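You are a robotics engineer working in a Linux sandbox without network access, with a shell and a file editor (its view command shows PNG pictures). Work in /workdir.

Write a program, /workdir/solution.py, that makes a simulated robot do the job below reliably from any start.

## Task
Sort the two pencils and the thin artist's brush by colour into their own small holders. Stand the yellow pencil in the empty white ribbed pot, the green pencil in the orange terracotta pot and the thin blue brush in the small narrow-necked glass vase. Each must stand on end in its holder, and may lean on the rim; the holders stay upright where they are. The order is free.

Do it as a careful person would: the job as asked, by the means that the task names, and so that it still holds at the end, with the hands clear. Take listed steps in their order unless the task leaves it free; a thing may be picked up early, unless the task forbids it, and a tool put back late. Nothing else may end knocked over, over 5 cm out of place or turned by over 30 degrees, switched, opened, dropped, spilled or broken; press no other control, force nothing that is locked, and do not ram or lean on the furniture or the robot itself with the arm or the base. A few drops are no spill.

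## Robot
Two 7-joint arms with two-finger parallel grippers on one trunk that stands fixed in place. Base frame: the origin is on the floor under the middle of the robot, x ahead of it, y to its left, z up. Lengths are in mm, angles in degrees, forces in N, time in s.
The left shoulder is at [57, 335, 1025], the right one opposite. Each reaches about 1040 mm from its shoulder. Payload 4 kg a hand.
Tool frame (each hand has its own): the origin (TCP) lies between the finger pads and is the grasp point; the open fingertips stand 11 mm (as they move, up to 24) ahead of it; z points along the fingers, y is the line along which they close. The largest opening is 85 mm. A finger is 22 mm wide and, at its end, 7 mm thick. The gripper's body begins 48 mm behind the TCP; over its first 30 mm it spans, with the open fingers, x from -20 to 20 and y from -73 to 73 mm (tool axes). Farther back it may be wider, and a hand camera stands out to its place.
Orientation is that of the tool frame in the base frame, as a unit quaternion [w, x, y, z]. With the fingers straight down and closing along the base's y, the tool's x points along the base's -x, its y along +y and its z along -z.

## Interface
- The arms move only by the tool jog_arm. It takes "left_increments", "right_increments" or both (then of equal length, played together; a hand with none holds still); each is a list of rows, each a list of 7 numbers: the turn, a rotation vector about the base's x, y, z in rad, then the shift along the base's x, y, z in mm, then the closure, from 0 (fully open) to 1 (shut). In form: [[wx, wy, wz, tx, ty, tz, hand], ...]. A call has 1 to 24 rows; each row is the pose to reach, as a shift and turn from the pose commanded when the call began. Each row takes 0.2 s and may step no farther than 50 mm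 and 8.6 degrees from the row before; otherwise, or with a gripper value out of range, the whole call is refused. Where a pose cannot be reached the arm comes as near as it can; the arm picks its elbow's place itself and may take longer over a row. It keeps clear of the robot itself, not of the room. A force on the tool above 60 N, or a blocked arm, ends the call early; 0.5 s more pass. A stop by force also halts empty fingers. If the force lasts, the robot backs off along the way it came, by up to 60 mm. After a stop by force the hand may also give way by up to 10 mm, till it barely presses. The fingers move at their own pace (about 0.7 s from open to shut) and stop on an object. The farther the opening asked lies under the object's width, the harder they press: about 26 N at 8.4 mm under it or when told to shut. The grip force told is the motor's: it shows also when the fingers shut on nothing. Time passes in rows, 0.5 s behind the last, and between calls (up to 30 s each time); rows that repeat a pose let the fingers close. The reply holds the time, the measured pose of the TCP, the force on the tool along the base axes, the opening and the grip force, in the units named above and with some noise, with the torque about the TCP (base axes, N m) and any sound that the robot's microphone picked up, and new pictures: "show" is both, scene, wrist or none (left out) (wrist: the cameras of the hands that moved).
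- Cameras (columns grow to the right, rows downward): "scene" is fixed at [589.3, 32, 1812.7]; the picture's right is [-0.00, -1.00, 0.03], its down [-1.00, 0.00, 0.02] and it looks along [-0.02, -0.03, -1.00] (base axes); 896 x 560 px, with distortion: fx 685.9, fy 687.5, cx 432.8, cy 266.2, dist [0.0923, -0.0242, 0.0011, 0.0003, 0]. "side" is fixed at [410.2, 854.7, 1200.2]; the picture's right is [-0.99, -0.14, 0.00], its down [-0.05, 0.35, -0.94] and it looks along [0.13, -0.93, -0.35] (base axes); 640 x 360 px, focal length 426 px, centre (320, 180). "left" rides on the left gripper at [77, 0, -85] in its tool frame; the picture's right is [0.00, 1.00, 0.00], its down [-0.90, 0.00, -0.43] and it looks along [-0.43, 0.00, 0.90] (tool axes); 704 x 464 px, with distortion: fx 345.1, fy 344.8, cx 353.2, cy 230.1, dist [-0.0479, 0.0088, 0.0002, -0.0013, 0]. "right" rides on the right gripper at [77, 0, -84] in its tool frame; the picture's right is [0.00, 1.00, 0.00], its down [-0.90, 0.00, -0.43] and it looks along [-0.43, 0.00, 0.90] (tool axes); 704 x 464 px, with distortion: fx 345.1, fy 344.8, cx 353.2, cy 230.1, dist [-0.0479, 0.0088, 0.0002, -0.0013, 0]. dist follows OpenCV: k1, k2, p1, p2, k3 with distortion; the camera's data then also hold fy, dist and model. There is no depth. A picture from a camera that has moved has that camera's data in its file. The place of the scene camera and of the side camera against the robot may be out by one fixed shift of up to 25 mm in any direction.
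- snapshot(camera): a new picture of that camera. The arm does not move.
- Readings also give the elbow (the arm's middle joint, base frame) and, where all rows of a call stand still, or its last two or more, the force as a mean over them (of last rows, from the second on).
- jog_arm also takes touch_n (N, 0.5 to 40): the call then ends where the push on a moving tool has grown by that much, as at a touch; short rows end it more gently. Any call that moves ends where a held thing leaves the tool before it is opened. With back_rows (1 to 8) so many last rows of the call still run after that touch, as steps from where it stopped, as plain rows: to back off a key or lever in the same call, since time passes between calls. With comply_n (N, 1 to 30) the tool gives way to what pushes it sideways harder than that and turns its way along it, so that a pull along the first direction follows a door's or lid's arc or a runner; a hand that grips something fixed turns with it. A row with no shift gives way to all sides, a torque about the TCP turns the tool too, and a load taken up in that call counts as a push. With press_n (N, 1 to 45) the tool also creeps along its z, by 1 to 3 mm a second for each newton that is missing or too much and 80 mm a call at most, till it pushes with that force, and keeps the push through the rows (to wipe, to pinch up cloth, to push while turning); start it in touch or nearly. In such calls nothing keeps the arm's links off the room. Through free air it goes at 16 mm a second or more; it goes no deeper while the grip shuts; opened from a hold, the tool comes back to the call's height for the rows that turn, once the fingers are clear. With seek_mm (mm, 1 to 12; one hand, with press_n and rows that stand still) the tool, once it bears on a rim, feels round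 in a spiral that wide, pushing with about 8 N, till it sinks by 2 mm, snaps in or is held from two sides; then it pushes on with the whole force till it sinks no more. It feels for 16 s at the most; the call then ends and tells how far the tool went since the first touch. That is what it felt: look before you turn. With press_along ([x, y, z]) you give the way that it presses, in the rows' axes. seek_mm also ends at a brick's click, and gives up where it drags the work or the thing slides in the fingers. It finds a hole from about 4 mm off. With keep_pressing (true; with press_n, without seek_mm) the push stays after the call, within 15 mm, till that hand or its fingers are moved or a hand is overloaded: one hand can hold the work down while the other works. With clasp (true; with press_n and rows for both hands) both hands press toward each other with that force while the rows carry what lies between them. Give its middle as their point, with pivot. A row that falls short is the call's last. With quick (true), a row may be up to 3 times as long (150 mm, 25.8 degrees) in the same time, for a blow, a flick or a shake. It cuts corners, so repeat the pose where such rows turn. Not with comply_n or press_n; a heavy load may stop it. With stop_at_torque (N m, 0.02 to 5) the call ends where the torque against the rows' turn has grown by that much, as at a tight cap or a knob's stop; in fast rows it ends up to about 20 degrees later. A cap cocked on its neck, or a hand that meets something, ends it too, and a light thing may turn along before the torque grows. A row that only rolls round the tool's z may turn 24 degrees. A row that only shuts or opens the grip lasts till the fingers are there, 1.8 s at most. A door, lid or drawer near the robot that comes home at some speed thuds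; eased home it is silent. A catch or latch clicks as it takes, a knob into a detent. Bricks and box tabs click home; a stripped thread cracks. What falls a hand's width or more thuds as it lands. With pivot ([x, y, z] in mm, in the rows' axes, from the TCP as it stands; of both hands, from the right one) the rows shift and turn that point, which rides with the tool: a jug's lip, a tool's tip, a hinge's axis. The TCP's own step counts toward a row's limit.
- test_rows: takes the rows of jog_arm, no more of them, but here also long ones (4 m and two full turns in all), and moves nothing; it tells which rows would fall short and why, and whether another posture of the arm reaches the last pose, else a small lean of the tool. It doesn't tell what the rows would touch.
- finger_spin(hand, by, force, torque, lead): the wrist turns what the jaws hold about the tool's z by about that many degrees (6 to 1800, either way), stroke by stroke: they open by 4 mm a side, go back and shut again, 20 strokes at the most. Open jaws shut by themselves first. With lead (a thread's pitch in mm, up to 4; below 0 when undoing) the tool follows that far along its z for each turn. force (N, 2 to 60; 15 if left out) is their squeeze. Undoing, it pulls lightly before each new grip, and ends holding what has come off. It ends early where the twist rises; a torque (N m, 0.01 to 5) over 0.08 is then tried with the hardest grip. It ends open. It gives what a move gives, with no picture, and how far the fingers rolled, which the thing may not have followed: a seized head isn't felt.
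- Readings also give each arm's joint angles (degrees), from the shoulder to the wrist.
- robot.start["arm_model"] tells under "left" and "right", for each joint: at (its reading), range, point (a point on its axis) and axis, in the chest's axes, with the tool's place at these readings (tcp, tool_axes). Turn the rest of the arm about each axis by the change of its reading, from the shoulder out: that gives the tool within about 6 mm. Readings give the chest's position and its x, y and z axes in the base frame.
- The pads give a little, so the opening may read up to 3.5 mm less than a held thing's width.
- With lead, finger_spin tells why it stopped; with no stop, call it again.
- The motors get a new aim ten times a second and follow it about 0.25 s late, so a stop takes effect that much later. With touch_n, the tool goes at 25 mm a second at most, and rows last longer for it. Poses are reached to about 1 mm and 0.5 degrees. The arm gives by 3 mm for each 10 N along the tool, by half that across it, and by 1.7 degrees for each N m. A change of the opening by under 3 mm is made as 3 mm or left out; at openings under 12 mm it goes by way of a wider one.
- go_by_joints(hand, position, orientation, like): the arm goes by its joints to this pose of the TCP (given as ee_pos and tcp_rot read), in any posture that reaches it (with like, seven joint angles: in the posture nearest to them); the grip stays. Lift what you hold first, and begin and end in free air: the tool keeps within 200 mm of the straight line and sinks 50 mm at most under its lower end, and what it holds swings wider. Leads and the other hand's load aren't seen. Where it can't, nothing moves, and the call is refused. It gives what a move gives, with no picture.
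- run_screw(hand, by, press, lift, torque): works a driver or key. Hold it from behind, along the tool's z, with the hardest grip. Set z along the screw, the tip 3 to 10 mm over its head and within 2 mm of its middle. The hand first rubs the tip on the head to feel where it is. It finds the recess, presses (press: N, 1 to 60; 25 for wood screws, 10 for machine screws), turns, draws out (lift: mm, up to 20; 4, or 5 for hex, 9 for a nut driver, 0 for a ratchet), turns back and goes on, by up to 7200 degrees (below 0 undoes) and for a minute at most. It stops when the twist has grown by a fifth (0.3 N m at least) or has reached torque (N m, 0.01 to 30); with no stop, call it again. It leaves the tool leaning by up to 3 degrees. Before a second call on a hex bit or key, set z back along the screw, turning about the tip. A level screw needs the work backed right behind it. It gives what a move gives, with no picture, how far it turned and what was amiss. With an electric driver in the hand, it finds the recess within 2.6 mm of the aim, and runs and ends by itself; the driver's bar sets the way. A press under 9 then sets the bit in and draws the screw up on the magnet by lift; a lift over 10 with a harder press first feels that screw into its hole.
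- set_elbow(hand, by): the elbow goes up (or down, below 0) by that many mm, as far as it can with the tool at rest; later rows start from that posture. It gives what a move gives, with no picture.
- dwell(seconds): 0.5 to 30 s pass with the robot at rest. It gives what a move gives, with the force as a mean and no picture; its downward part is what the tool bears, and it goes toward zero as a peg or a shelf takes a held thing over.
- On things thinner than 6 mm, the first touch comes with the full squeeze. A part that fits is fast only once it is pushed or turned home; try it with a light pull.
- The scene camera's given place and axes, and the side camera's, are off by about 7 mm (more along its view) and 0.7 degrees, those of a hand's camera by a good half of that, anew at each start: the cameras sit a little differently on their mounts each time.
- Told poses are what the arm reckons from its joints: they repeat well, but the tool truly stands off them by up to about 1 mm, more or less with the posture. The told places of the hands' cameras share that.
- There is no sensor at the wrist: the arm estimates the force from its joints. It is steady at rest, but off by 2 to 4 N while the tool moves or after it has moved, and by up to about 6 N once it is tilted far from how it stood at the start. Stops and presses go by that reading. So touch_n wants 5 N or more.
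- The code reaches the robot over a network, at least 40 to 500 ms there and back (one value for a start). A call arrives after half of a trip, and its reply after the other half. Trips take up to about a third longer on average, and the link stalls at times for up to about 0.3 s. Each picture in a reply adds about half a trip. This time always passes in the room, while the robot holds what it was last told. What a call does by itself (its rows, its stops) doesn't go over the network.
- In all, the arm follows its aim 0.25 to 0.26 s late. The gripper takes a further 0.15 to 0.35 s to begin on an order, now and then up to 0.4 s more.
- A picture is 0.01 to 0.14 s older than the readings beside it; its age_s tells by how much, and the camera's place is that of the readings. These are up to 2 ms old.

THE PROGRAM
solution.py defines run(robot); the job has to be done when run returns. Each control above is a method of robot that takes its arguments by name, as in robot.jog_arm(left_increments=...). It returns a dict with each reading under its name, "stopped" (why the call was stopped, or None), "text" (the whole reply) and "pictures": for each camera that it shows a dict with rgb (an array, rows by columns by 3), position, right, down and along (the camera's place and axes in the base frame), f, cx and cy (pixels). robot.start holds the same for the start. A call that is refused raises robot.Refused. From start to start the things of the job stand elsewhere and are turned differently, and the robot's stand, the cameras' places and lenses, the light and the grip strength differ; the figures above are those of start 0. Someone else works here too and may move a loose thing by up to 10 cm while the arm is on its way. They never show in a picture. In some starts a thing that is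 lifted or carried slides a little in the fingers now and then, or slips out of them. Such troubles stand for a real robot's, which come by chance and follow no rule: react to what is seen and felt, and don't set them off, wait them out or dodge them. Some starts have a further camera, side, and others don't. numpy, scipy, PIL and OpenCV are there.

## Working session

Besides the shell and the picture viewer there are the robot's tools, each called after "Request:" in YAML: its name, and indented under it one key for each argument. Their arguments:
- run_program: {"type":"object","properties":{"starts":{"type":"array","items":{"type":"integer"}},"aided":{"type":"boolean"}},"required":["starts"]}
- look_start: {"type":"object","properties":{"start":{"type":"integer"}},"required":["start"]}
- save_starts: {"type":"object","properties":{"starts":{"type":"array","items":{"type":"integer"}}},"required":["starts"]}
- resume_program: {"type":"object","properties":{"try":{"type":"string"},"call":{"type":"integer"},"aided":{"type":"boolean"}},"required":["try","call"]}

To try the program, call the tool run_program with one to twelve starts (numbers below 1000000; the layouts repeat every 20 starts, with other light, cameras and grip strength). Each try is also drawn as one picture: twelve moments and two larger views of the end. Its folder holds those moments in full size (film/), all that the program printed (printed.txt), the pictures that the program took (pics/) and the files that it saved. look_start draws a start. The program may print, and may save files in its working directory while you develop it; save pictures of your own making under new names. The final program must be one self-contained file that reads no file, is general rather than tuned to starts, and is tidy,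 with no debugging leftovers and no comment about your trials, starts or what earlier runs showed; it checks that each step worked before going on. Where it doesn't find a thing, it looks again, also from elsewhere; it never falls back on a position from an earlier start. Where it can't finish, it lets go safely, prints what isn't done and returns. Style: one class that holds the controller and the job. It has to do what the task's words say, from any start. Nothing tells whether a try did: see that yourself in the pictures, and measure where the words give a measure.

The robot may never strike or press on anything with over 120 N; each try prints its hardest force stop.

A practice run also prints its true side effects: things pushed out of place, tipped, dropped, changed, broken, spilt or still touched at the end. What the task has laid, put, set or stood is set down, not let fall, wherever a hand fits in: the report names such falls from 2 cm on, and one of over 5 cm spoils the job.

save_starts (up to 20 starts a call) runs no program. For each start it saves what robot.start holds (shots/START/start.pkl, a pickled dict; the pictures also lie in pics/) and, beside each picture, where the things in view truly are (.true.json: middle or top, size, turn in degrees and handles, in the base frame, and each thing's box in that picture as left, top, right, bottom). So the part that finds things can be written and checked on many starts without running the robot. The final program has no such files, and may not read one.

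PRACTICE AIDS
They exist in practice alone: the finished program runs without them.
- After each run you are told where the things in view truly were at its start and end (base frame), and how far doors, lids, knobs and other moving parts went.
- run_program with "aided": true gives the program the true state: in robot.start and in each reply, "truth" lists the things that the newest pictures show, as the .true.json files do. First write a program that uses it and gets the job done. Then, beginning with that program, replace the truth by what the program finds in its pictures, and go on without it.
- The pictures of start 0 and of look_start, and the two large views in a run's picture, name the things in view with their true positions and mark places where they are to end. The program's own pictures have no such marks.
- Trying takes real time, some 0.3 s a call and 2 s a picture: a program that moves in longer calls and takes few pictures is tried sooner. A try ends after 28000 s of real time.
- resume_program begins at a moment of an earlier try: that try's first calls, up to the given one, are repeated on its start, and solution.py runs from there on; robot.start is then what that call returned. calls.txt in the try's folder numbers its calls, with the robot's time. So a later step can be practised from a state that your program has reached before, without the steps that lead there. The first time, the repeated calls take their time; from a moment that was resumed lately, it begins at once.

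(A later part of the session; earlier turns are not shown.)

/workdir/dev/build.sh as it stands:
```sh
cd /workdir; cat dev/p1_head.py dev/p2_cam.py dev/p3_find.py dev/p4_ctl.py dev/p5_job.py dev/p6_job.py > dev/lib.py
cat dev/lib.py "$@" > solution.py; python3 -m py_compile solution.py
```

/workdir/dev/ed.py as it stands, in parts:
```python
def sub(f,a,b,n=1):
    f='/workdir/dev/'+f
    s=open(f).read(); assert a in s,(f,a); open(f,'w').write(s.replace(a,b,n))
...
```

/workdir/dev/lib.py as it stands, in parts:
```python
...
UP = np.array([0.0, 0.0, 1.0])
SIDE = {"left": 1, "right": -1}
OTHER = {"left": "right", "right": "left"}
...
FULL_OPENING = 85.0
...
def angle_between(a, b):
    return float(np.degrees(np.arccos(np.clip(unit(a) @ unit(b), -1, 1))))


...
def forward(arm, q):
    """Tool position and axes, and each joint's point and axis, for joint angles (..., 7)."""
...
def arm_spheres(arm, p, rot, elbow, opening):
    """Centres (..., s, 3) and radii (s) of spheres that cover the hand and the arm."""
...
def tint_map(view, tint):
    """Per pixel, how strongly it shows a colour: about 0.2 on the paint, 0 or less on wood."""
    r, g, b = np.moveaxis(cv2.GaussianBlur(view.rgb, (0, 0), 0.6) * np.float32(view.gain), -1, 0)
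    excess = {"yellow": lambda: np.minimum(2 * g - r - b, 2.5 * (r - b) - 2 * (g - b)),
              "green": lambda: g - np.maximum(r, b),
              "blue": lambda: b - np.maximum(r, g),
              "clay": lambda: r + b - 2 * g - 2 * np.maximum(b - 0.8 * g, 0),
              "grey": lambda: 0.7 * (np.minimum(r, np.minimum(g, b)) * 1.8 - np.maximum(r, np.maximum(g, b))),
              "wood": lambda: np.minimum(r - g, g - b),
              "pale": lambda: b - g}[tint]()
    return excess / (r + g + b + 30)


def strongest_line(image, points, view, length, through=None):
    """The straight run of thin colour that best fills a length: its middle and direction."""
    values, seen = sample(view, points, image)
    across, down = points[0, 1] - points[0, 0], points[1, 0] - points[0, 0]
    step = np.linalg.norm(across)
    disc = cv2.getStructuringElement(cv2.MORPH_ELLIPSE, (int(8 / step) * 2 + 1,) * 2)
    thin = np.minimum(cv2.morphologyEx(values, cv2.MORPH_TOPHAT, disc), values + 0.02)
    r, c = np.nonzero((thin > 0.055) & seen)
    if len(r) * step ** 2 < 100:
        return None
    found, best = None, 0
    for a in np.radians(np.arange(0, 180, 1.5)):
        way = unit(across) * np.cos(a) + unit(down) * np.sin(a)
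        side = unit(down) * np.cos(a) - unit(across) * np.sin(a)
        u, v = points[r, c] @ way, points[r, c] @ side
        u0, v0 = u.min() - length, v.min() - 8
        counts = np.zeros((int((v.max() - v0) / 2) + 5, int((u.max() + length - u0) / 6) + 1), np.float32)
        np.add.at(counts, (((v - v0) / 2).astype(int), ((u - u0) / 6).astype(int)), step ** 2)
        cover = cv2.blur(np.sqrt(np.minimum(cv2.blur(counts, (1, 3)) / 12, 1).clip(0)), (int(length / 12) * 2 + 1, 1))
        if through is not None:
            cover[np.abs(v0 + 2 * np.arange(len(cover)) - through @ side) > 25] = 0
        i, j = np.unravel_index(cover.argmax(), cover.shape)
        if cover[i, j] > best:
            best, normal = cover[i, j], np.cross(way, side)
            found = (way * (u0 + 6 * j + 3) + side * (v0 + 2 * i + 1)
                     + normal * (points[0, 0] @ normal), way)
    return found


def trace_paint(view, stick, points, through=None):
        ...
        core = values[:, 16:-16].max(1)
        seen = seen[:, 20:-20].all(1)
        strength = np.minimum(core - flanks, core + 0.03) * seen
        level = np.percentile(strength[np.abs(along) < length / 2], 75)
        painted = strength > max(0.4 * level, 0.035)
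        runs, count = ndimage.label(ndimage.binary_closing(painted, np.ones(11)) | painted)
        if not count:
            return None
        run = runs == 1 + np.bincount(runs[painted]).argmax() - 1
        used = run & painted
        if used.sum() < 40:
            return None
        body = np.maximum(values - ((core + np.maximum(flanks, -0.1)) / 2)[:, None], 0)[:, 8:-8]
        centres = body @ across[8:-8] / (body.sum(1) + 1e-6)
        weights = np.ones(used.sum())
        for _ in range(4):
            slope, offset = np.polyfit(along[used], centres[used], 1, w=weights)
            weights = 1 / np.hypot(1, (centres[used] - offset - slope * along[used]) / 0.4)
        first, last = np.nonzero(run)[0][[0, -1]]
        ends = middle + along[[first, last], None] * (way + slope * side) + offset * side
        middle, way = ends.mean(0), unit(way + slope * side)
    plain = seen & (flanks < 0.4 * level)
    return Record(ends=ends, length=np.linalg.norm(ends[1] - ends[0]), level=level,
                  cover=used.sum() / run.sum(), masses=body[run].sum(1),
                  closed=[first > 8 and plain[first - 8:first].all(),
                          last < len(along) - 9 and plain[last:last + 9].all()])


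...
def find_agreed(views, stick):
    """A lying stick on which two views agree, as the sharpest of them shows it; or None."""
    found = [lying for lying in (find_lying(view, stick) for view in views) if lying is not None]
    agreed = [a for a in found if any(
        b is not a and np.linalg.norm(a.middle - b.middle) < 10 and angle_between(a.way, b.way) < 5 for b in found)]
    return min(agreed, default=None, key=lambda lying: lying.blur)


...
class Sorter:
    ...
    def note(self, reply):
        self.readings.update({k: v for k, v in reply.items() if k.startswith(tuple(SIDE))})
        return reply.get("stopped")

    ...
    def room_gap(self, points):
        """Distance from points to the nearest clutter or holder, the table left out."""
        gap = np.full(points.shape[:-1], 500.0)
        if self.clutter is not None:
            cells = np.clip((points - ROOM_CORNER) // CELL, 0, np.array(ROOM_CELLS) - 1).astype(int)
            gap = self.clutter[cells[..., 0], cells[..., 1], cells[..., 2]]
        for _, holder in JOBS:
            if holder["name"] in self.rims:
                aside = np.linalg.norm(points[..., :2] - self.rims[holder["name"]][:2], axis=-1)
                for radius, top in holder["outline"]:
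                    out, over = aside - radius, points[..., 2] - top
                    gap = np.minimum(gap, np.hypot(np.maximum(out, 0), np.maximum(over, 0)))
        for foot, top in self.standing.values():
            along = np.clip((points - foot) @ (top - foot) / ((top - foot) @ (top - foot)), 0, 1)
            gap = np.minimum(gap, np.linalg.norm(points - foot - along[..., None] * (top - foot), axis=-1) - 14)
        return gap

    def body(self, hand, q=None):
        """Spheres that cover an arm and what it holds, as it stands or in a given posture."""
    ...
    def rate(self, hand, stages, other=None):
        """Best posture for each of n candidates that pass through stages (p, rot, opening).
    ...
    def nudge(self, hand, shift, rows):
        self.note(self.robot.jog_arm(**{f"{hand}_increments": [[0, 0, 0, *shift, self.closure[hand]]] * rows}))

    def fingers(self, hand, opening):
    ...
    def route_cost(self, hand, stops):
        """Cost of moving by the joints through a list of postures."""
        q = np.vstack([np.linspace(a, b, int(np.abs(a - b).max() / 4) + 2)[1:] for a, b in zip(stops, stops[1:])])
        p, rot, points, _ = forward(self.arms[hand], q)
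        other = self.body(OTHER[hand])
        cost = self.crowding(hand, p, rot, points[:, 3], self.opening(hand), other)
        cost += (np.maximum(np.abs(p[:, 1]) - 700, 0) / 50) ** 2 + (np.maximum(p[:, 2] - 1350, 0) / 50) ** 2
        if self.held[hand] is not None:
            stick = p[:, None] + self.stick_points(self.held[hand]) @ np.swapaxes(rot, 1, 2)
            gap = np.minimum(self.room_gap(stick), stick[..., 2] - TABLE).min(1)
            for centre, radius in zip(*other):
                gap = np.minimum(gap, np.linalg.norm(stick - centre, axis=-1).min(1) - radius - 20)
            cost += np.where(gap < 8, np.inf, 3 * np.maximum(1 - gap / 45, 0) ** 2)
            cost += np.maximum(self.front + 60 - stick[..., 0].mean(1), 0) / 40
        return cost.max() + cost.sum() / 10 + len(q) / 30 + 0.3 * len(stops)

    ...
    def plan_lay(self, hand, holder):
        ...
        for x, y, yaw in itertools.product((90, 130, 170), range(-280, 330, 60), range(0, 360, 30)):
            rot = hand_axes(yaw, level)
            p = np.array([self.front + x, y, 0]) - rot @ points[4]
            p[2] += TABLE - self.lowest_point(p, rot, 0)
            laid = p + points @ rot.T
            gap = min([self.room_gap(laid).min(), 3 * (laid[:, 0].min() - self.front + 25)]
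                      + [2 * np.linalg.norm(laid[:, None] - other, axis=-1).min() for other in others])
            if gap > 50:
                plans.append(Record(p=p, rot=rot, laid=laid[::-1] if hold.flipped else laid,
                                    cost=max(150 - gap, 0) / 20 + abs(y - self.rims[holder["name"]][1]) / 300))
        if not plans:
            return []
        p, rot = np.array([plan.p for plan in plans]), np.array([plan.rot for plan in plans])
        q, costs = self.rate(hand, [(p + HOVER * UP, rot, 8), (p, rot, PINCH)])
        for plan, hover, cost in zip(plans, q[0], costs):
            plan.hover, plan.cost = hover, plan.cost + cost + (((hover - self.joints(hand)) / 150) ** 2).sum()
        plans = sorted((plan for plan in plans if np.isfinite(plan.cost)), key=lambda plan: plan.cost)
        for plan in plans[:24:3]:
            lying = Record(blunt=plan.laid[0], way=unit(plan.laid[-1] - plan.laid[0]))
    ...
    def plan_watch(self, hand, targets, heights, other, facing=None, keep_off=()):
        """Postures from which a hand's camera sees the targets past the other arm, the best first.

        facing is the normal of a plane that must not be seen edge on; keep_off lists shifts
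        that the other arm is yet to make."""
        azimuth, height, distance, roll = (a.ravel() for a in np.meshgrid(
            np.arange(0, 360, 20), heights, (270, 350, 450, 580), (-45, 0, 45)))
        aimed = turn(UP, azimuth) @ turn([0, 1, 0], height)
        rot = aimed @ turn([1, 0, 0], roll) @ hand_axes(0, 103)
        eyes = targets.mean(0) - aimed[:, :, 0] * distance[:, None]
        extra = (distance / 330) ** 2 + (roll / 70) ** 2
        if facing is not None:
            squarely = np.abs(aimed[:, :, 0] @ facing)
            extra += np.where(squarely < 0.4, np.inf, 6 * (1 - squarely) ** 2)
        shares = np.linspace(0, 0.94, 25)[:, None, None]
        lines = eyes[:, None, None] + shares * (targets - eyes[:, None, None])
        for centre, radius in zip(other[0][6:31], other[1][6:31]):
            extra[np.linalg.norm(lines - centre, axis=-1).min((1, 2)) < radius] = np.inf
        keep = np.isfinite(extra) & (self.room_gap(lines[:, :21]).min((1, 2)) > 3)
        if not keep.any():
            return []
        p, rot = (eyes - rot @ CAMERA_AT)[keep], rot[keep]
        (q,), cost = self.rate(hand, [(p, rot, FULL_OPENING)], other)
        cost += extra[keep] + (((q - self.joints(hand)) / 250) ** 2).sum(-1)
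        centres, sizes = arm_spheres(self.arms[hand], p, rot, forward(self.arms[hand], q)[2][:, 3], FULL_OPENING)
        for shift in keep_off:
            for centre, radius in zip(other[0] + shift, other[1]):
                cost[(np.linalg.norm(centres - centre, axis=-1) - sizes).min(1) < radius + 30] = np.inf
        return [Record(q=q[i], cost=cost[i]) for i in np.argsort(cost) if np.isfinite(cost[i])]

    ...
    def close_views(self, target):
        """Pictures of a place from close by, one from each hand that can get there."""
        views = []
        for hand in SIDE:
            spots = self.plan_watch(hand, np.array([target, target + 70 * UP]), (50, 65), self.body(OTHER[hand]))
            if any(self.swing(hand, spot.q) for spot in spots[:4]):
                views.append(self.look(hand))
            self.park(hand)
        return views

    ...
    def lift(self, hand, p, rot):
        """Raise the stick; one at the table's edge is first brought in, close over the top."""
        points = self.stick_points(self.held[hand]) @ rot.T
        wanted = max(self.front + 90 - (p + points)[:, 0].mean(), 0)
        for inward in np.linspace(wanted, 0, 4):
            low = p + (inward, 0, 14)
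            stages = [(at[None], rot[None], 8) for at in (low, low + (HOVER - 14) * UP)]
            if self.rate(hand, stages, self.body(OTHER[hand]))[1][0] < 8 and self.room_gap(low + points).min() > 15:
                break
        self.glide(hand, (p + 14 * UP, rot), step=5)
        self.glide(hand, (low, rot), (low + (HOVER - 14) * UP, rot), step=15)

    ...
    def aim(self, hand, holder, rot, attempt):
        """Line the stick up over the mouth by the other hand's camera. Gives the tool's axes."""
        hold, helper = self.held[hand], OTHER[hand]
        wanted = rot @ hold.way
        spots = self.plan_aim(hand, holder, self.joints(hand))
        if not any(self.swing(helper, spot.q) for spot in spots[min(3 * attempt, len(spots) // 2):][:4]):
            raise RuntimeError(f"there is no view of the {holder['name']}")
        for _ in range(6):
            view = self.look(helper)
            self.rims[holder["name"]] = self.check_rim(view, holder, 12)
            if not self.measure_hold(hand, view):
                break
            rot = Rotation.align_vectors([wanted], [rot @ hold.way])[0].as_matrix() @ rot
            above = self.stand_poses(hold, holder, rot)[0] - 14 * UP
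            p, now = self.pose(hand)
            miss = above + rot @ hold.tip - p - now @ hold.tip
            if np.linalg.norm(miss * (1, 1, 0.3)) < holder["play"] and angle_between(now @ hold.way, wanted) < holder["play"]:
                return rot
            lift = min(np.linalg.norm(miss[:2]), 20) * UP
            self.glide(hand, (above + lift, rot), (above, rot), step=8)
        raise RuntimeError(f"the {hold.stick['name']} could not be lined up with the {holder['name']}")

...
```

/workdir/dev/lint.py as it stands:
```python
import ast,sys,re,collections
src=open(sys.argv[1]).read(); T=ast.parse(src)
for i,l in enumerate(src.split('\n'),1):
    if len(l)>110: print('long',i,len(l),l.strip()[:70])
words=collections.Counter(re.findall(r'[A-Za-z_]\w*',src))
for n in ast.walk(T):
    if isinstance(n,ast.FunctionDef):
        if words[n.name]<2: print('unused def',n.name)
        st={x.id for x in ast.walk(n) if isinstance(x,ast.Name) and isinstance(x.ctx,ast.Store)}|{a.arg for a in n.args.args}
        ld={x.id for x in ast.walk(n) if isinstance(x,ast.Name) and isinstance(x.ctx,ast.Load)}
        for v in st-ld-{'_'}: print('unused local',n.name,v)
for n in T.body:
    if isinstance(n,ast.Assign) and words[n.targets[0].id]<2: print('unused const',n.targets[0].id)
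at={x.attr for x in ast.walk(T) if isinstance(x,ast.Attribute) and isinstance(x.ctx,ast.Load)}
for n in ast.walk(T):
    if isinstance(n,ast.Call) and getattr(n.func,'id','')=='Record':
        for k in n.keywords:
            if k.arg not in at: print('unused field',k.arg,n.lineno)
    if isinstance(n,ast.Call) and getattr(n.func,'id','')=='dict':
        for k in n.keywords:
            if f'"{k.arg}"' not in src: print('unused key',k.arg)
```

```bash
cd /workdir/dev && python3 - <<'E'
from ed import *
sub('p3_find.py','''        cover = cv2.blur(np.sqrt(np.minimum(cv2.blur(counts, (1, 3)) / 12, 1).clip(0)), (int(length / 12) * 2 + 1, 1))
''','''        filled = np.sqrt(np.clip(cv2.blur(counts, (1, 3)) / 12, 0, 1))
        cover = cv2.blur(filled, (int(length / 12) * 2 + 1, 1))
''')
sub('p3_find.py','''    agreed = [a for a in found if any(
        b is not a and np.linalg.norm(a.middle - b.middle) < 10 and angle_between(a.way, b.way) < 5 for b in found)]
''','''    agreed = [a for a, b in itertools.permutations(found, 2)
              if np.linalg.norm(a.middle - b.middle) < 10 and angle_between(a.way, b.way) < 5]
''')
sub('p3_find.py','runs == 1 + np.bincount(runs[painted]).argmax() - 1','runs == np.bincount(runs[painted]).argmax()')
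sub('p3_find.py','length=np.linalg.norm(ends[1] - ends[0]), level=level,','length=np.linalg.norm(ends[1] - ends[0]),')
sub('p3_find.py','''    excess = {"yellow": lambda: np.minimum(2 * g - r - b, 2.5 * (r - b) - 2 * (g - b)),''','''    excess = {"yellow": lambda: np.minimum(2 * g - r - b, 2.5 * (r - b) - 2 * (g - b)),''')
sub('p3_find.py','''"grey": lambda: 0.7 * (np.minimum(r, np.minimum(g, b)) * 1.8 - np.maximum(r, np.maximum(g, b))),''','''"grey": lambda: 0.7 * (1.8 * np.min([r, g, b], axis=0) - np.max([r, g, b], axis=0)),''')
sub('p4_ctl.py','''            gap = np.minimum(gap, np.linalg.norm(points - foot - along[..., None] * (top - foot), axis=-1) - 14)
''','''            nearest = foot + along[..., None] * (top - foot)
            gap = np.minimum(gap, np.linalg.norm(points - nearest, axis=-1) - 14)
''')
sub('p4_ctl.py','''        self.note(self.robot.jog_arm(**{f"{hand}_increments": [[0, 0, 0, *shift, self.closure[hand]]] * rows}))
''','''        row = [0, 0, 0, *shift, self.closure[hand]]
        self.note(self.robot.jog_arm(**{f"{hand}_increments": [row] * rows}))
''')
sub('p4_ctl.py','''        q = np.vstack([np.linspace(a, b, int(np.abs(a - b).max() / 4) + 2)[1:] for a, b in zip(stops, stops[1:])])
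''','''        q = np.vstack([np.linspace(a, b, int(np.abs(a - b).max() / 4) + 2)[1:]
                       for a, b in zip(stops, stops[1:])])
''')
sub('p5_job.py','''                plans.append(Record(p=p, rot=rot, laid=laid[::-1] if hold.flipped else laid,
                                    cost=max(150 - gap, 0) / 20 + abs(y - self.rims[holder["name"]][1]) / 300))
''','''                cost = max(150 - gap, 0) / 20 + abs(y - self.rims[holder["name"]][1]) / 300
                plans.append(Record(p=p, rot=rot, laid=laid[::-1] if hold.flipped else laid, cost=cost))
''')
sub('p5_job.py','''        centres, sizes = arm_spheres(self.arms[hand], p, rot, forward(self.arms[hand], q)[2][:, 3], FULL_OPENING)
''','''        elbows = forward(self.arms[hand], q)[2][:, 3]
        centres, sizes = arm_spheres(self.arms[hand], p, rot, elbows, FULL_OPENING)
''')
sub('p6_job.py','''        views = []
        for hand in SIDE:
            spots = self.plan_watch(hand, np.array([target, target + 70 * UP]), (50, 65), self.body(OTHER[hand]))
''','''        views, targets = [], np.array([target, target + 70 * UP])
        for hand in SIDE:
            spots = self.plan_watch(hand, targets, (50, 65), self.body(OTHER[hand]))
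''')
sub('p6_job.py','''            if self.rate(hand, stages, self.body(OTHER[hand]))[1][0] < 8 and self.room_gap(low + points).min() > 15:
''','''            cost = self.rate(hand, stages, self.body(OTHER[hand]))[1][0]
            if cost < 8 and self.room_gap(low + points).min() > 15:
''')
sub('p6_job.py','''            if np.linalg.norm(miss * (1, 1, 0.3)) < holder["play"] and angle_between(now @ hold.way, wanted) < holder["play"]:
''','''            askew = angle_between(now @ hold.way, wanted)
            if max(np.linalg.norm(miss * (1, 1, 0.3)), askew) < holder["play"]:
''')
E
sh build.sh dev/dbg.py dev/trace.py; python3 lint.py lib.py; cat brief.sh; cat slide.py
```

```text
unused def __init__
for d in "$@"; do for e in /workdir/runs/$d; do echo "## $(basename $e) $(grep -c 'pick (' $e/detail.txt) picks, F $(grep -m1 'pick (' $e/detail.txt | cut -d, -f2); leans $(grep confirm $e/detail.txt | tail -3 | sed 's/.*), //;s/))//' | tr '\n' ' ')"; grep -h "raised\|REFUSED\|differs\|Not done\|STOP" $e/detail.txt | grep -v "left the tool" | cut -c1-150; done; done
import sys,glob,os,re; sys.path.insert(0,'/workdir/dev')
from logs import *
rows=[]
for pat in sys.argv[1:]:
  for d in sorted(glob.glob('runs/'+pat)):
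    if not os.path.exists(d+'/log.pkl'): continue
    L=pickle.load(open(d+'/log.pkl','rb')); V=[Record(**v) for v in L['views']]
    det=open(d+'/detail.txt').read()
    lows=[(float(a),float(b)) for a,b in re.findall(r' ([\d.]+) lower \(([-\d.]+),',det)]
    F=re.findall(r"pick \('\w+', ([\d.]+)",det)
    for i,v in enumerate(V):
        if v.tag!='insert': continue
        h=[h for h in SIDE if v.held[h]][0]; H=v.held[h]
        if H['stick']['tint']=='blue': continue
        holder=WHITE_POT if H['stick']['tint']=='yellow' else CLAY_POT; rim=v.rims[holder['name']]
        p,R=v.poses[h]; way=R@H['way']; tip=p+R@H['tip']
        nxt=[w for w in V[i:] if w.tag=='overview'][:3]
        T=[t for w in nxt for t in w.truth or [] if t['name']=='pencil' and t['centre'][2]>790 and np.linalg.norm(np.array(t['centre'][:2])-rim[:2])<60]
        low=[b for a,b in lows if a>v.clock+1][:1]
        if T: rows.append((H['stick']['tint'],T[0]['centre'][2]<840,d[5:],h[0],'flip' if H['flipped'] else '','toward',round(float(wrap(bearing(way)-bearing(R[:,2])))),'pitch',round(float(np.degrees(np.arcsin(R[2,2])))),'lean',round(angle_between(way,UP),1),'off',round(float(np.linalg.norm((tip-rim)[:2])),1),'low',low,'F',F[0],'end',round(float(wrap(bearing(np.array(T[0]['centre'])-rim)-bearing(way))))))
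for r in sorted(rows): print(*r)
```

Request:
run_program:
  starts: [100,101,102,103,104,105,106,107,108,109]
  aided: false

```text
start 100: the program ran to its end; ended at 309 s after 129 calls; force stops 0; side effects: none; picture: runs/023_start100/film.png
truly, at the start (base frame, mm): pencil middle [583.0, 273.0, 764.0], turned 102.0 degrees; ribbed pot middle [775.0, 104.0, 807.0], turned -91.0 degrees; pencil middle [584.0, 39.0, 764.0], turned -55.0 degrees; spare pot top [789.0, -54.0, 767.0], turned 173.0 degrees; art brush middle [580.0, -80.0, 765.0], turned 0.0 degrees; bud vase top [457.0, -224.0, 772.0], turned -62.0 degrees; bud vase middle [457.0, -224.0, 835.0], turned -62.0 degrees; small moss ball middle [745.0, 335.0, 850.0], turned -90.0 degrees; moss crumb middle [714.0, 253.0, 763.0], turned -22.0 degrees; moss crumb middle [732.0, 203.0, 764.0], turned -59.0 degrees; grey pot middle [745.0, 335.0, 791.0], turned -90.0 degrees; moss crumb middle [740.0, 265.0, 764.0], turned 2.0 degrees; moss crumb middle [770.0, 244.0, 764.0], turned -75.0 degrees; moss crumb middle [792.0, 279.0, 764.0], turned 8.0 degrees; rubber stamp middle [725.0, -320.0, 799.0], turned -90.0 degrees
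truly, at the end (base frame, mm): pencil middle [815.0, 83.0, 851.0], turned -16.0 degrees; ribbed pot middle [775.0, 104.0, 807.0], turned -91.0 degrees; pencil middle [829.0, -81.0, 852.0], turned -32.0 degrees; spare pot top [789.0, -54.0, 767.0], turned 173.0 degrees; art brush middle [457.0, -226.0, 885.0], turned 98.0 degrees; bud vase top [457.0, -224.0, 772.0], turned -62.0 degrees; hand vacuum power button middle [766.0, 533.0, 912.0], slid to -0.0 (shut 0.0, open 2.0)
truly, parts that move: hand vacuum power button slides from 0 (shut) to 2 (open) mm: -0 at the start, -0 to -0 on the way, -0 at the end; ink pad lid turns from 0 (shut) to 172 (open) degrees: 172 at the start, 172 to 172 on the way, 172 at the end; specimen scale tare button slides from 0 (shut) to 2 (open) mm: -0 at the start, -0 to -0 on the way, -0 at the end; fossils drawer slides from 0 (shut) to 150 (open) mm: 0 at the start, 0 to 0 on the way, 0 at the end

start 101: the program ran to its end; ended at 317 s after 144 calls; force stops 0; side effects: none; picture: runs/023_start101/film.png
truly, at the start (base frame, mm): pencil middle [580.0, 167.0, 764.0], turned 161.0 degrees; ribbed pot middle [795.0, 122.0, 807.0], turned -18.0 degrees; pencil middle [459.0, 49.0, 764.0], turned 55.0 degrees; spare pot top [707.0, -51.0, 767.0], turned -100.0 degrees; art brush middle [510.0, -186.0, 765.0], turned -56.0 degrees; bud vase top [656.0, -224.0, 772.0], turned 85.0 degrees; bud vase middle [656.0, -224.0, 835.0], turned 85.0 degrees; rubber stamp middle [675.0, -320.0, 799.0], turned -90.0 degrees; terracotta pot middle [707.0, -51.0, 809.0], turned -100.0 degrees; small moss ball middle [695.0, 335.0, 850.0], turned -90.0 degrees; ink pad middle [765.0, -245.0, 766.0], turned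 -81.0 degrees; moss crumb middle [664.0, 253.0, 763.0], turned -22.0 degrees; moss crumb middle [682.0, 203.0, 764.0], turned -59.0 degrees; moss crumb middle [690.0, 265.0, 764.0], turned 2.0 degrees; grey pot middle [695.0, 335.0, 791.0], turned -90.0 degrees; moss crumb middle [720.0, 244.0, 764.0], turned -75.0 degrees
truly, at the end (base frame, mm): pencil middle [818.0, 162.0, 851.0], turned 74.0 degrees; ribbed pot middle [795.0, 122.0, 807.0], turned -18.0 degrees; pencil middle [751.0, -34.0, 852.0], turned 25.0 degrees; spare pot top [707.0, -51.0, 767.0], turned -100.0 degrees; art brush middle [656.0, -224.0, 885.0], turned -15.0 degrees; bud vase top [656.0, -224.0, 772.0], turned 85.0 degrees; hand vacuum power button middle [716.0, 533.0, 912.0], slid to -0.0 (shut 0.0, open 2.0)
truly, parts that move: hand vacuum power button slides from 0 (shut) to 2 (open) mm: -0 at the start, -0 to -0 on the way, -0 at the end; specimen scale tare button slides from 0 (shut) to 2 (open) mm: -0 at the start, -0 to -0 on the way, -0 at the end; ink pad lid turns from 0 (shut) to 172 (open) degrees: 172 at the start, 172 to 172 on the way, 172 at the end

start 102: the program ran to its end; ended at 237 s after 121 calls; force stops 0; side effects: none; picture: runs/023_start102/film.png
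truly, at the start (base frame, mm): pencil middle [641.0, 99.0, 764.0], turned -119.0 degrees; ribbed pot middle [846.0, 71.0, 807.0], turned -91.0 degrees; pencil middle [486.0, -14.0, 764.0], turned 112.0 degrees; spare pot top [680.0, -94.0, 767.0], turned -57.0 degrees; art brush middle [538.0, -224.0, 765.0], turned 95.0 degrees; bud vase top [635.0, -254.0, 772.0], turned 108.0 degrees; bud vase middle [635.0, -254.0, 835.0], turned 108.0 degrees; terracotta pot middle [680.0, -94.0, 809.0], turned -57.0 degrees; small moss ball middle [745.0, 285.0, 850.0], turned -90.0 degrees; moss crumb middle [714.0, 203.0, 763.0], turned -22.0 degrees; moss crumb middle [732.0, 153.0, 764.0], turned -59.0 degrees; moss crumb middle [740.0, 215.0, 764.0], turned 2.0 degrees
truly, at the end (base frame, mm): pencil middle [866.0, 29.0, 851.0], turned -51.0 degrees; ribbed pot middle [846.0, 71.0, 807.0], turned -90.0 degrees; pencil middle [723.0, -74.0, 852.0], turned 30.0 degrees; spare pot top [680.0, -94.0, 767.0], turned -57.0 degrees; art brush middle [538.0, -224.0, 765.0], turned 95.0 degrees; bud vase top [635.0, -254.0, 772.0], turned 108.0 degrees; hand vacuum power button middle [766.0, 483.0, 912.0], slid to -0.0 (shut 0.0, open 2.0)
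truly, parts that move: hand vacuum power button slides from 0 (shut) to 2 (open) mm: -0 at the start, -0 to -0 on the way, -0 at the end; ink pad lid turns from 0 (shut) to 172 (open) degrees: 172 at the start, 172 to 172 on the way, 172 at the end
Not done: the blue brush does not stand in the glass vase.

start 103: the program ran to its end; ended at 351 s after 143 calls; force stops 0; side effects: none; picture: runs/023_start103/film.png
truly, at the start (base frame, mm): pencil middle [557.0, 294.0, 764.0], turned 110.0 degrees; ribbed pot middle [822.0, 175.0, 807.0], turned -12.0 degrees; pencil middle [543.0, 60.0, 764.0], turned -132.0 degrees; spare pot top [786.0, 18.0, 767.0], turned -80.0 degrees; art brush middle [656.0, 32.0, 765.0], turned 75.0 degrees; bud vase top [623.0, -344.0, 772.0], turned 117.0 degrees; bud vase middle [623.0, -344.0, 835.0], turned 117.0 degrees; rubber stamp middle [725.0, -270.0, 799.0], turned -90.0 degrees
truly, at the end (base frame, mm): pencil middle [867.0, 166.0, 851.0], turned -5.0 degrees; ribbed pot middle [822.0, 175.0, 807.0], turned -12.0 degrees; pencil middle [826.0, 44.0, 852.0], turned 29.0 degrees; spare pot top [786.0, 18.0, 767.0], turned -79.0 degrees; art brush middle [622.0, -345.0, 885.0], turned -30.0 degrees; bud vase top [623.0, -344.0, 772.0], turned 117.0 degrees
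truly, parts that move: hand vacuum power button slides from 0 (shut) to 2 (open) mm: -0 at the start, -0 to -0 on the way, -0 at the end; ink pad lid turns from 0 (shut) to 172 (open) degrees: 172 at the start, 172 to 172 on the way, 172 at the end; specimen scale tare button slides from 0 (shut) to 2 (open) mm: -0 at the start, -0 to -0 on the way, -0 at the end

start 104: the program ran to its end; ended at 308 s after 139 calls; force stops 0; side effects: none; picture: runs/023_start104/film.png
truly, at the start (base frame, mm): pencil middle [441.0, 178.0, 764.0], turned 44.0 degrees; ribbed pot middle [730.0, 48.0, 807.0], turned 88.0 degrees; pencil middle [490.0, 19.0, 764.0], turned 153.0 degrees; spare pot top [730.0, -100.0, 767.0], turned -90.0 degrees; art brush middle [492.0, -176.0, 765.0], turned 126.0 degrees; bud vase top [455.0, -372.0, 772.0], turned 47.0 degrees; bud vase middle [455.0, -372.0, 835.0], turned 47.0 degrees; small moss ball middle [695.0, 285.0, 850.0], turned -90.0 degrees; moss crumb middle [664.0, 203.0, 763.0], turned -22.0 degrees; moss crumb middle [682.0, 153.0, 764.0], turned -59.0 degrees; moss crumb middle [690.0, 215.0, 764.0], turned 2.0 degrees
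truly, at the end (base frame, mm): pencil middle [748.0, 90.0, 852.0], turned 67.0 degrees; ribbed pot middle [730.0, 48.0, 807.0], turned 88.0 degrees; pencil middle [777.0, -93.0, 852.0], turned 15.0 degrees; spare pot top [730.0, -100.0, 767.0], turned -90.0 degrees; art brush middle [455.0, -372.0, 885.0], turned 73.0 degrees; bud vase top [455.0, -372.0, 772.0], turned 47.0 degrees; bud vase middle [455.0, -372.0, 835.0], turned 47.0 degrees; hand vacuum power button middle [716.0, 483.0, 912.0], slid to -0.0 (shut 0.0, open 2.0)
truly, parts that move: hand vacuum power button slides from 0 (shut) to 2 (open) mm: -0 at the start, -0 to -0 on the way, -0 at the end; ink pad lid turns from 0 (shut) to 172 (open) degrees: 172 at the start, 172 to 172 on the way, 172 at the end; specimen scale tare button slides from 0 (shut) to 2 (open) mm: -0 at the start, -0 to -0 on the way, -0 at the end

start 105: the program ran to its end; ended at 416 s after 170 calls; force stops 0; side effects: none; picture: runs/023_start105/film.png
truly, at the start (base frame, mm): pencil middle [550.0, 318.0, 764.0], turned 123.0 degrees; ribbed pot middle [797.0, 159.0, 807.0], turned -29.0 degrees; pencil middle [431.0, 125.0, 764.0], turned -79.0 degrees; spare pot top [734.0, -13.0, 767.0], turned -9.0 degrees; art brush middle [378.0, -20.0, 765.0], turned 92.0 degrees; bud vase top [579.0, -124.0, 772.0], turned 117.0 degrees; bud vase middle [579.0, -124.0, 835.0], turned 117.0 degrees; small moss ball middle [695.0, 385.0, 850.0], turned -90.0 degrees; moss crumb middle [664.0, 303.0, 763.0], turned -22.0 degrees; grey pot middle [695.0, 385.0, 791.0], turned -90.0 degrees; moss crumb middle [682.0, 253.0, 764.0], turned -59.0 degrees; moss crumb middle [690.0, 315.0, 764.0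], turned 2.0 degrees; rubber stamp middle [675.0, -270.0, 799.0], turned -90.0 degrees; terracotta pot middle [734.0, -13.0, 809.0], turned -9.0 degrees; moss crumb middle [720.0, 294.0, 764.0], turned -75.0 degrees; hand vacuum power button middle [716.0, 583.0, 912.0], slid to -0.0 (shut 0.0, open 2.0)
truly, at the end (base frame, mm): pencil middle [841.0, 150.0, 851.0], turned -7.0 degrees; ribbed pot middle [797.0, 159.0, 807.0], turned -29.0 degrees; pencil middle [773.0, 14.0, 852.0], turned 31.0 degrees; spare pot top [734.0, -13.0, 767.0], turned -9.0 degrees; art brush middle [578.0, -123.0, 885.0], turned -28.0 degrees; bud vase top [579.0, -124.0, 772.0], turned 117.0 degrees; hand vacuum power button middle [716.0, 583.0, 912.0], slid to -0.0 (shut 0.0, open 2.0); small moss ball middle [695.0, 385.0, 850.0], turned -90.0 degrees
truly, parts that move: hand vacuum power button slides from 0 (shut) to 2 (open) mm: -0 at the start, -0 to -0 on the way, -0 at the end; specimen scale tare button slides from 0 (shut) to 2 (open) mm: -0 at the start, -0 to -0 on the way, -0 at the end; ink pad lid turns from 0 (shut) to 172 (open) degrees: 172 at the start, 172 to 172 on the way, 172 at the end; fossils drawer slides from 0 (shut) to 150 (open) mm: 0 at the start, 0 to 0 on the way, 0 at the end

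start 106: the program ran to its end; ended at 287 s after 128 calls; force stops 0; side effects: none; picture: runs/023_start106/film.png
truly, at the start (base frame, mm): pencil middle [565.0, 241.0, 764.0], turned 178.0 degrees; ribbed pot middle [747.0, 105.0, 807.0], turned 59.0 degrees; pencil middle [418.0, 99.0, 764.0], turned -114.0 degrees; spare pot top [730.0, -50.0, 767.0], turned -90.0 degrees; art brush middle [475.0, -79.0, 765.0], turned 15.0 degrees; bud vase top [521.0, -345.0, 772.0], turned -68.0 degrees; bud vase middle [521.0, -345.0, 835.0], turned -68.0 degrees; rubber stamp middle [675.0, -320.0, 799.0], turned -90.0 degrees; small moss ball middle [695.0, 335.0, 850.0], turned -90.0 degrees
truly, at the end (base frame, mm): pencil middle [762.0, 147.0, 851.0], turned 80.0 degrees; ribbed pot middle [747.0, 105.0, 807.0], turned 59.0 degrees; pencil middle [770.0, -25.0, 851.0], turned 31.0 degrees; spare pot top [730.0, -50.0, 767.0], turned -90.0 degrees; art brush middle [521.0, -345.0, 885.0], turned -46.0 degrees; bud vase top [521.0, -345.0, 772.0], turned -68.0 degrees; hand vacuum power button middle [716.0, 533.0, 912.0], slid to -0.0 (shut 0.0, open 2.0); bud vase middle [521.0, -345.0, 835.0], turned -68.0 degrees
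truly, parts that move: hand vacuum power button slides from 0 (shut) to 2 (open) mm: -0 at the start, -0 to -0 on the way, -0 at the end; left table drawer slides from 0 (shut) to 290 (open) mm: 0 at the start, 0 to 0 on the way, 0 at the end; specimen scale tare button slides from 0 (shut) to 2 (open) mm: -0 at the start, -0 to -0 on the way, -0 at the end; ink pad lid turns from 0 (shut) to 172 (open) degrees: 172 at the start, 172 to 172 on the way, 172 at the end

start 107: the program ran to its end; ended at 349 s after 153 calls; force stops 0; side effects: none; picture: runs/023_start107/film.png
truly, at the start (base frame, mm): pencil middle [563.0, 165.0, 764.0], turned -43.0 degrees; ribbed pot middle [810.0, 130.0, 807.0], turned -90.0 degrees; pencil middle [495.0, 54.0, 764.0], turned -6.0 degrees; spare pot top [709.0, -70.0, 767.0], turned 110.0 degrees; art brush middle [493.0, -70.0, 765.0], turned -35.0 degrees; bud vase top [409.0, -259.0, 772.0], turned -2.0 degrees; bud vase middle [409.0, -259.0, 835.0], turned -2.0 degrees; small moss ball middle [695.0, 335.0, 850.0], turned -90.0 degrees
truly, at the end (base frame, mm): pencil middle [850.0, 110.0, 851.0], turned -11.0 degrees; ribbed pot middle [810.0, 130.0, 807.0], turned -90.0 degrees; pencil middle [753.0, -52.0, 851.0], turned 23.0 degrees; spare pot top [709.0, -70.0, 767.0], turned 111.0 degrees; art brush middle [409.0, -259.0, 885.0], turned -67.0 degrees; bud vase top [409.0, -259.0, 772.0], turned -2.0 degrees; hand vacuum power button middle [716.0, 533.0, 912.0], slid to -0.0 (shut 0.0, open 2.0); bud vase middle [409.0, -259.0, 835.0], turned -2.0 degrees
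truly, parts that move: hand vacuum power button slides from 0 (shut) to 2 (open) mm: -0 at the start, -0 to -0 on the way, -0 at the end; specimen scale tare button slides from 0 (shut) to 2 (open) mm: -0 at the start, -0 to -0 on the way, -0 at the end; ink pad lid turns from 0 (shut) to 172 (open) degrees: 172 at the start, 172 to 172 on the way, 172 at the end; fossils drawer slides from 0 (shut) to 150 (open) mm: 0 at the start, 0 to 0 on the way, 0 at the end

start 108: the program ran to its end; ended at 563 s after 216 calls; force stops 0; side effects: none; picture: runs/023_start108/film.png
truly, at the start (base frame, mm): pencil middle [467.0, 185.0, 764.0], turned 42.0 degrees; ribbed pot middle [719.0, 35.0, 807.0], turned 87.0 degrees; pencil middle [458.0, -3.0, 764.0], turned -108.0 degrees; spare pot top [680.0, -100.0, 767.0], turned -90.0 degrees; art brush middle [570.0, -184.0, 765.0], turned 98.0 degrees; bud vase top [519.0, -469.0, 772.0], turned -50.0 degrees; small moss ball middle [645.0, 285.0, 850.0], turned -90.0 degrees; moss crumb middle [632.0, 153.0, 764.0], turned -59.0 degrees; moss crumb middle [614.0, 203.0, 763.0], turned -22.0 degrees; terracotta pot middle [680.0, -100.0, 809.0], turned -90.0 degrees; moss crumb middle [640.0, 215.0, 764.0], turned 2.0 degrees; moss crumb middle [670.0, 194.0, 764.0], turned -75.0 degrees; grey pot middle [645.0, 285.0, 791.0], turned -90.0 degrees
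truly, at the end (base frame, mm): pencil middle [759.0, 55.0, 851.0], turned 29.0 degrees; ribbed pot middle [719.0, 35.0, 807.0], turned 87.0 degrees; pencil middle [719.0, -129.0, 852.0], turned -25.0 degrees; spare pot top [680.0, -100.0, 767.0], turned -90.0 degrees; art brush middle [519.0, -469.0, 884.0], turned -120.0 degrees; bud vase top [519.0, -469.0, 772.0], turned -50.0 degrees; hand vacuum power button middle [666.0, 483.0, 912.0], slid to -0.0 (shut 0.0, open 2.0); bud vase middle [519.0, -469.0, 835.0], turned -50.0 degrees; hand vacuum middle [660.0, 563.0, 836.0], turned -86.0 degrees; small moss ball middle [645.0, 285.0, 850.0], turned -90.0 degrees
truly, parts that move: hand vacuum power button slides from 0 (shut) to 2 (open) mm: -0 at the start, -0 to -0 on the way, -0 at the end; ink pad lid turns from 0 (shut) to 172 (open) degrees: 172 at the start, 172 to 172 on the way, 172 at the end; specimen scale tare button slides from 0 (shut) to 2 (open) mm: -0 at the start, -0 to -0 on the way, -0 at the end; Ferns book cover turns from 0 (shut) to 178 (open) degrees: -0 at the start, -0 to -0 on the way, -0 at the end

start 109: the program ran to its end; ended at 239 s after 93 calls; force stops 0; side effects: desk lamp is still touched; picture: runs/023_start109/film.png
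truly, at the start (base frame, mm): pencil middle [575.0, 160.0, 764.0], turned 116.0 degrees; ribbed pot middle [965.0, -18.0, 807.0], turned 8.0 degrees; pencil middle [547.0, -18.0, 764.0], turned -180.0 degrees; spare pot top [778.0, 137.0, 767.0], turned -111.0 degrees; art brush middle [541.0, -200.0, 765.0], turned 110.0 degrees; bud vase top [688.0, -15.0, 772.0], turned 74.0 degrees; small moss ball middle [695.0, 335.0, 850.0], turned -90.0 degrees; moss crumb middle [664.0, 253.0, 763.0], turned -22.0 degrees; moss crumb middle [682.0, 203.0, 764.0], turned -59.0 degrees; bud vase middle [688.0, -15.0, 835.0], turned 74.0 degrees; moss crumb middle [690.0, 265.0, 764.0], turned 2.0 degrees; grey pot middle [695.0, 335.0, 791.0], turned -90.0 degrees; rubber stamp middle [675.0, -320.0, 799.0], turned -90.0 degrees; moss crumb middle [720.0, 244.0, 764.0], turned -75.0 degrees
truly, at the end (base frame, mm): pencil middle [976.0, 1.0, 830.0], turned 62.0 degrees; ribbed pot middle [965.0, -18.0, 807.0], turned 8.0 degrees; pencil middle [547.0, -18.0, 764.0], turned -180.0 degrees; spare pot top [778.0, 137.0, 767.0], turned -111.0 degrees; art brush middle [541.0, -200.0, 765.0], turned 110.0 degrees; bud vase top [688.0, -15.0, 772.0], turned 74.0 degrees; desk lamp middle [1102.0, 148.0, 988.0], turned -78.0 degrees; terracotta pot middle [778.0, 137.0, 809.0], turned -111.0 degrees; fossils drawer middle [1175.0, -45.0, 874.0], slid to 0.0 (shut 0.0, open 150.0); ammonite label card middle [850.0, -115.0, 760.0], turned -101.0 degrees; bud vase middle [688.0, -15.0, 835.0], turned 74.0 degrees; labels drawer middle [1175.0, -45.0, 797.0], slid to 0.0 (shut 0.0, open 150.0); desk lamp switch middle [1183.0, 117.0, 782.0], slid to -0.0 (shut 0.0, open 2.0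); label cabinet middle [1193.0, -130.0, 845.0], turned -90.0 degrees; moss crumb middle [720.0, 244.0, 764.0], turned -75.0 degrees; small moss ball middle [695.0, 335.0, 850.0], turned -90.0 degrees
truly, parts that move: hand vacuum power button slides from 0 (shut) to 2 (open) mm: -0 at the start, -0 to -0 on the way, -0 at the end; specimen scale tare button slides from 0 (shut) to 2 (open) mm: -0 at the start, -0 to -0 on the way, -0 at the end; fossils drawer slides from 0 (shut) to 150 (open) mm: 0 at the start, 0 to 0 on the way, 0 at the end; labels drawer slides from 0 (shut) to 150 (open) mm: 0 at the start, 0 to 0 on the way, 0 at the end; desk lamp switch slides from 0 (shut) to 2 (open) mm: -0 at the start, -0 to -0 on the way, -0 at the end; shells drawer slides from 0 (shut) to 150 (open) mm: 0 at the start, 0 to 0 on the way, 0 at the end; ink pad lid turns from 0 (shut) to 172 (open) degrees: 172 at the start, 172 to 172 on the way, 172 at the end; keys drawer slides from 0 (shut) to 150 (open) mm: 0 at the start, 0 to 0 on the way, 0 at the end
Not done: the yellow pencil does not stand in the white ribbed pot.
Not done: the green pencil does not stand in the terracotta pot.
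Not done: the blue brush does not stand in the glass vase.
```

```bash
cd /workdir; sh dev/brief.sh '023*' | cut -c1-170 | uniq | awk '{k=$0; sub(/^ *[0-9.]+ /,"",k); c[k]++; if(c[k]<=3) print}' | head -70; echo; cut -c1-220 runs/023_start109/detail.txt | head -50
```

```text
## 023_start100 3 picks, F  24.8; leans 4 9 6 
   REFUSED left [-22.8  23.1   4.3 100.7 -11.4  35.8  43.9] it found no way there; nothing moved
## 023_start101 3 picks, F  32.0; leans 8 11 4 
 103.5 pick raised the yellow pencil is not where it was seen
## 023_start102 2 picks, F  23.3; leans 5 10  221.8 confirm ('blue', False) 
 221.8 fetch raised there is no way to grip the blue brush
Not done: the blue brush does not stand in the glass vase.
## 023_start103 3 picks, F  20.6; leans 10 9 3 
## 023_start104 3 picks, F  30.1; leans 8 10 10 
   REFUSED left [  0.8  20.1   0.   94.9  94.  -46.2 -82.1] it found no way there; nothing moved
   REFUSED left [  0.6  41.5   0.   91.2  77.6 -47.7 -58. ] it found no way there; nothing moved
## 023_start105 3 picks, F  22.7; leans 9  399.8 confirm ('blue', False) 9 
   REFUSED left [ 26.7  23.1   0.  107.   64.6 -34.8 -47.4] it found no way there; nothing moved
## 023_start106 3 picks, F  21.1; leans 9 11 4 
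## 023_start107 3 picks, F  30.3; leans 4 11 5 
 292.3 check_rim raised the glass vase is not where it was seen
## 023_start108 3 picks, F  27.1; leans  539.0 confirm ('green', False) 11 11 
   REFUSED left [ 47.3  42.9  -9.6  67.2  19.7 -43.6  -8.7] it found no way there; nothing moved
   REFUSED left [ 45.2  51.9  -0.   37.3  41.1 -30.2 -41.2] it found no way there; nothing moved
## 023_start109 1 picks, F  36.1; leans  67.6 confirm ('yellow', False)  67.6 confirm ('green', False)  67.6 confirm ('blue', False) 
Not done: the yellow pencil does not stand in the white ribbed pot.
Not done: the green pencil does not stand in the terracotta pot.
Not done: the blue brush does not stand in the glass vase.

survey 67.6 cpu 32 15 {'white ribbed pot': array([960.4, -19.9, 852. ]), 'terracotta pot': array([776.2, 134.7, 857. ]), 'glass vase': array([687.4, -16.1, 909. ])}
 67.6 confirm ('yellow', False)
 67.6 confirm ('green', False)
 67.6 confirm ('blue', False)
 67.6 locate_stick ('yellow', '[575.6 160.4 763.8] 114.5 up -0')
 67.6 plan_pick [('l', 0, 10, 10.8), ('l', 0, 20, 11.7), ('l', 0, 0, 19.0)]
 122.4 lower (0.5, [-0.9, 0.3, 1.4])
 128.4 pick ('left', 36.1, 'w=6.8 tip [-134.8   45.8] ang 80.0 mid [574.1 159.6 863.4]')
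 137.5 carry ('w=6.8 tip [-134.8   45.8] ang 80.0 mid [978.3  19.4 970.7]', [0.89, -0.42, -0.17])
 141.9 check_rim [962.6 -19.7 852. ]
 141.9 measure_hold (True, 'w=6.8 tip [-138.2   46.6] ang 80.4 mid [978.6  18.9 964.5]', [], 18)
Lining up again: the left hand fell short of its goal.
 152.7 carry ('w=6.8 tip [-138.2   46.6] ang 80.4 mid [987.4  10.8 982. ]', [0.78, -0.6, -0.17])
 156.1 check_rim [962.4 -19.9 852. ]
 156.1 measure_hold (True, 'w=6.8 tip [-138.9   46.1] ang 80.7 mid [987.6  10.7 981.1]', [], 21)
Lining up again: the left hand fell short of its goal.
 165.6 carry ('w=6.8 tip [-138.9   46.1] ang 80.7 mid [988.4  13.  967.5]', [0.79, -0.6, -0.16])
 169.4 check_rim [961.9 -18.6 852. ]
 169.4 measure_hold (True, 'w=6.8 tip [-139.9   46.6] ang 80.4 mid [988.1  13.2 967.6]', [], 24)
Lining up again: the left hand fell short of its goal.
 178.2 carry ('w=6.8 tip [-139.9   46.6] ang 80.4 mid [987.7  14.8 967.8]', [0.78, -0.6, -0.17])
 182.8 check_rim [962.  -19.1 852. ]
 182.8 measure_hold (True, 'w=6.8 tip [-138.4   46. ] ang 80.6 mid [987.8  14.9 970.2]', [], 27)
Lining up again: the left hand fell short of its goal.
 191.2 carry ('w=6.8 tip [-138.4   46. ] ang 80.6 mid [987.8  13.5 969. ]', [0.79, -0.6, -0.16])
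 195.6 check_rim [962.1 -19.6 852. ]
 195.6 measure_hold (True, 'w=6.8 tip [-139.4   46.1] ang 80.6 mid [987.4  14.  968.7]', [], 30)
Lining up again: the left hand fell short of its goal.
Trying again: nothing could be stood in the white ribbed pot.
 202.4 plan_pick [('r', 0, 20, 1.5), ('r', 0, 10, 1.6), ('r', 0, 30, 3.0), ('r', 0, 0, 3.6)]
 202.4 plan_lay (40, [(array([ 477.7, -221.9,  785.5]), 3.9), (array([ 477.7, -221.9,  785.5]), 3.9)])
Trying again: there is no room to lay the yellow pencil down.
 202.4 plan_pick [('r', 0, 20, 1.5), ('r', 0, 10, 1.6), ('r', 0, 30, 3.0), ('r', 0, 0, 3.6)]
 202.4 plan_lay (40, [(array([ 477.7, -221.9,  785.5]), 3.9), (array([ 477.7, -221.9,  785.5]), 3.9)])
Trying again: there is no room to lay the yellow pencil down.
 202.4 plan_pick [('r', 0, 20, 1.5), ('r', 0, 10, 1.6), ('r', 0, 30, 3.0), ('r', 0, 0, 3.6)]
 202.4 plan_lay (40, [(array([ 477.7, -221.9,  785.5]), 3.9), (array([ 477.7, -221.9,  785.5]), 3.9)])
Trying again: there is no room to lay the yellow pencil down.
 202.4 plan_pick [('r', 0, 20, 1.5), ('r', 0, 10, 1.6), ('r', 0, 30, 3.0), ('r', 0, 0, 3.6)]
 202.4 plan_lay (40, [(array([ 477.7, -221.9,  785.5]), 3.9), (array([ 477.7, -221.9,  785.5]), 3.9)])
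Trying again: there is no room to lay the yellow pencil down.
 202.4 plan_pick [('r', 0, 20, 1.5), ('r', 0, 10, 1.6), ('r', 0, 30, 3.0), ('r', 0, 0, 3.6)]
 202.4 plan_lay (40, [(array([ 477.7, -221.9,  785.5]), 3.9), (array([ 477.7, -221.9,  785.5]), 3.9)])
Trying again: there is no room to lay the yellow pencil down.
 202.4 plan_pick [('r', 0, 20, 1.5), ('r', 0, 10, 1.6), ('r', 0, 30, 3.0), ('r', 0, 0, 3.6)]
 202.4 plan_lay (40, [(array([ 477.7, -221.9,  785.5]), 3.9), (array([ 477.7, -221.9,  785.5]), 3.9)])
Trying again: there is no room to lay the yellow pencil down.
 202.4 plan_pick [('r', 0, 20, 1.5), ('r', 0, 10, 1.6), ('r', 0, 30, 3.0), ('r', 0, 0, 3.6)]
 202.4 plan_lay (40, [(array([ 477.7, -221.9,  785.5]), 3.9), (array([ 477.7, -221.9,  785.5]), 3.9)])
Trying again: there is no room to lay the yellow pencil down.
```

```bash
cd /workdir; cut -c1-200 runs/023_start102/detail.txt | tail -28
```

```text
 221.8 confirm ('yellow', (array([867.8,  28.7, 852.2]), 5))
 221.8 confirm ('green', (array([720.9, -76.2, 851.8]), 10))
 221.8 confirm ('blue', False)
 221.8 locate_stick ('blue', '[ 536.  -221.6  764.6] 94.4 up -0')
 221.8 plan_pick []
 221.8 plan_fetch (0, [])
 221.8 fetch raised there is no way to grip the blue brush
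Trying again: there is no way to grip the blue brush.
 221.8 confirm ('yellow', (array([867.8,  28.7, 852.2]), 5))
 221.8 confirm ('green', (array([720.9, -76.2, 851.8]), 10))
 221.8 confirm ('blue', False)
 221.8 locate_stick ('blue', '[ 536.  -222.   764.6] 94.4 up -0')
 221.8 plan_pick []
 221.8 plan_fetch (0, [])
 221.8 fetch raised there is no way to grip the blue brush
Trying again: there is no way to grip the blue brush.
 221.8 confirm ('yellow', (array([865.1,  27. , 852. ]), 6))
 221.8 confirm ('green', (array([720.9, -76.2, 851.8]), 10))
 221.8 confirm ('blue', False)
 221.8 locate_stick ('blue', '[ 536.  -222.   764.6] 94.4 up -0')
 221.8 plan_pick []
 221.8 plan_fetch (0, [])
 221.8 fetch raised there is no way to grip the blue brush
Trying again: there is no way to grip the blue brush.
 221.8 confirm ('yellow', (array([867.8,  28.7, 852.2]), 5))
 221.8 confirm ('green', (array([720.9, -76.2, 851.8]), 10))
 221.8 confirm ('blue', False)
Not done: the blue brush does not stand in the glass vase.
```

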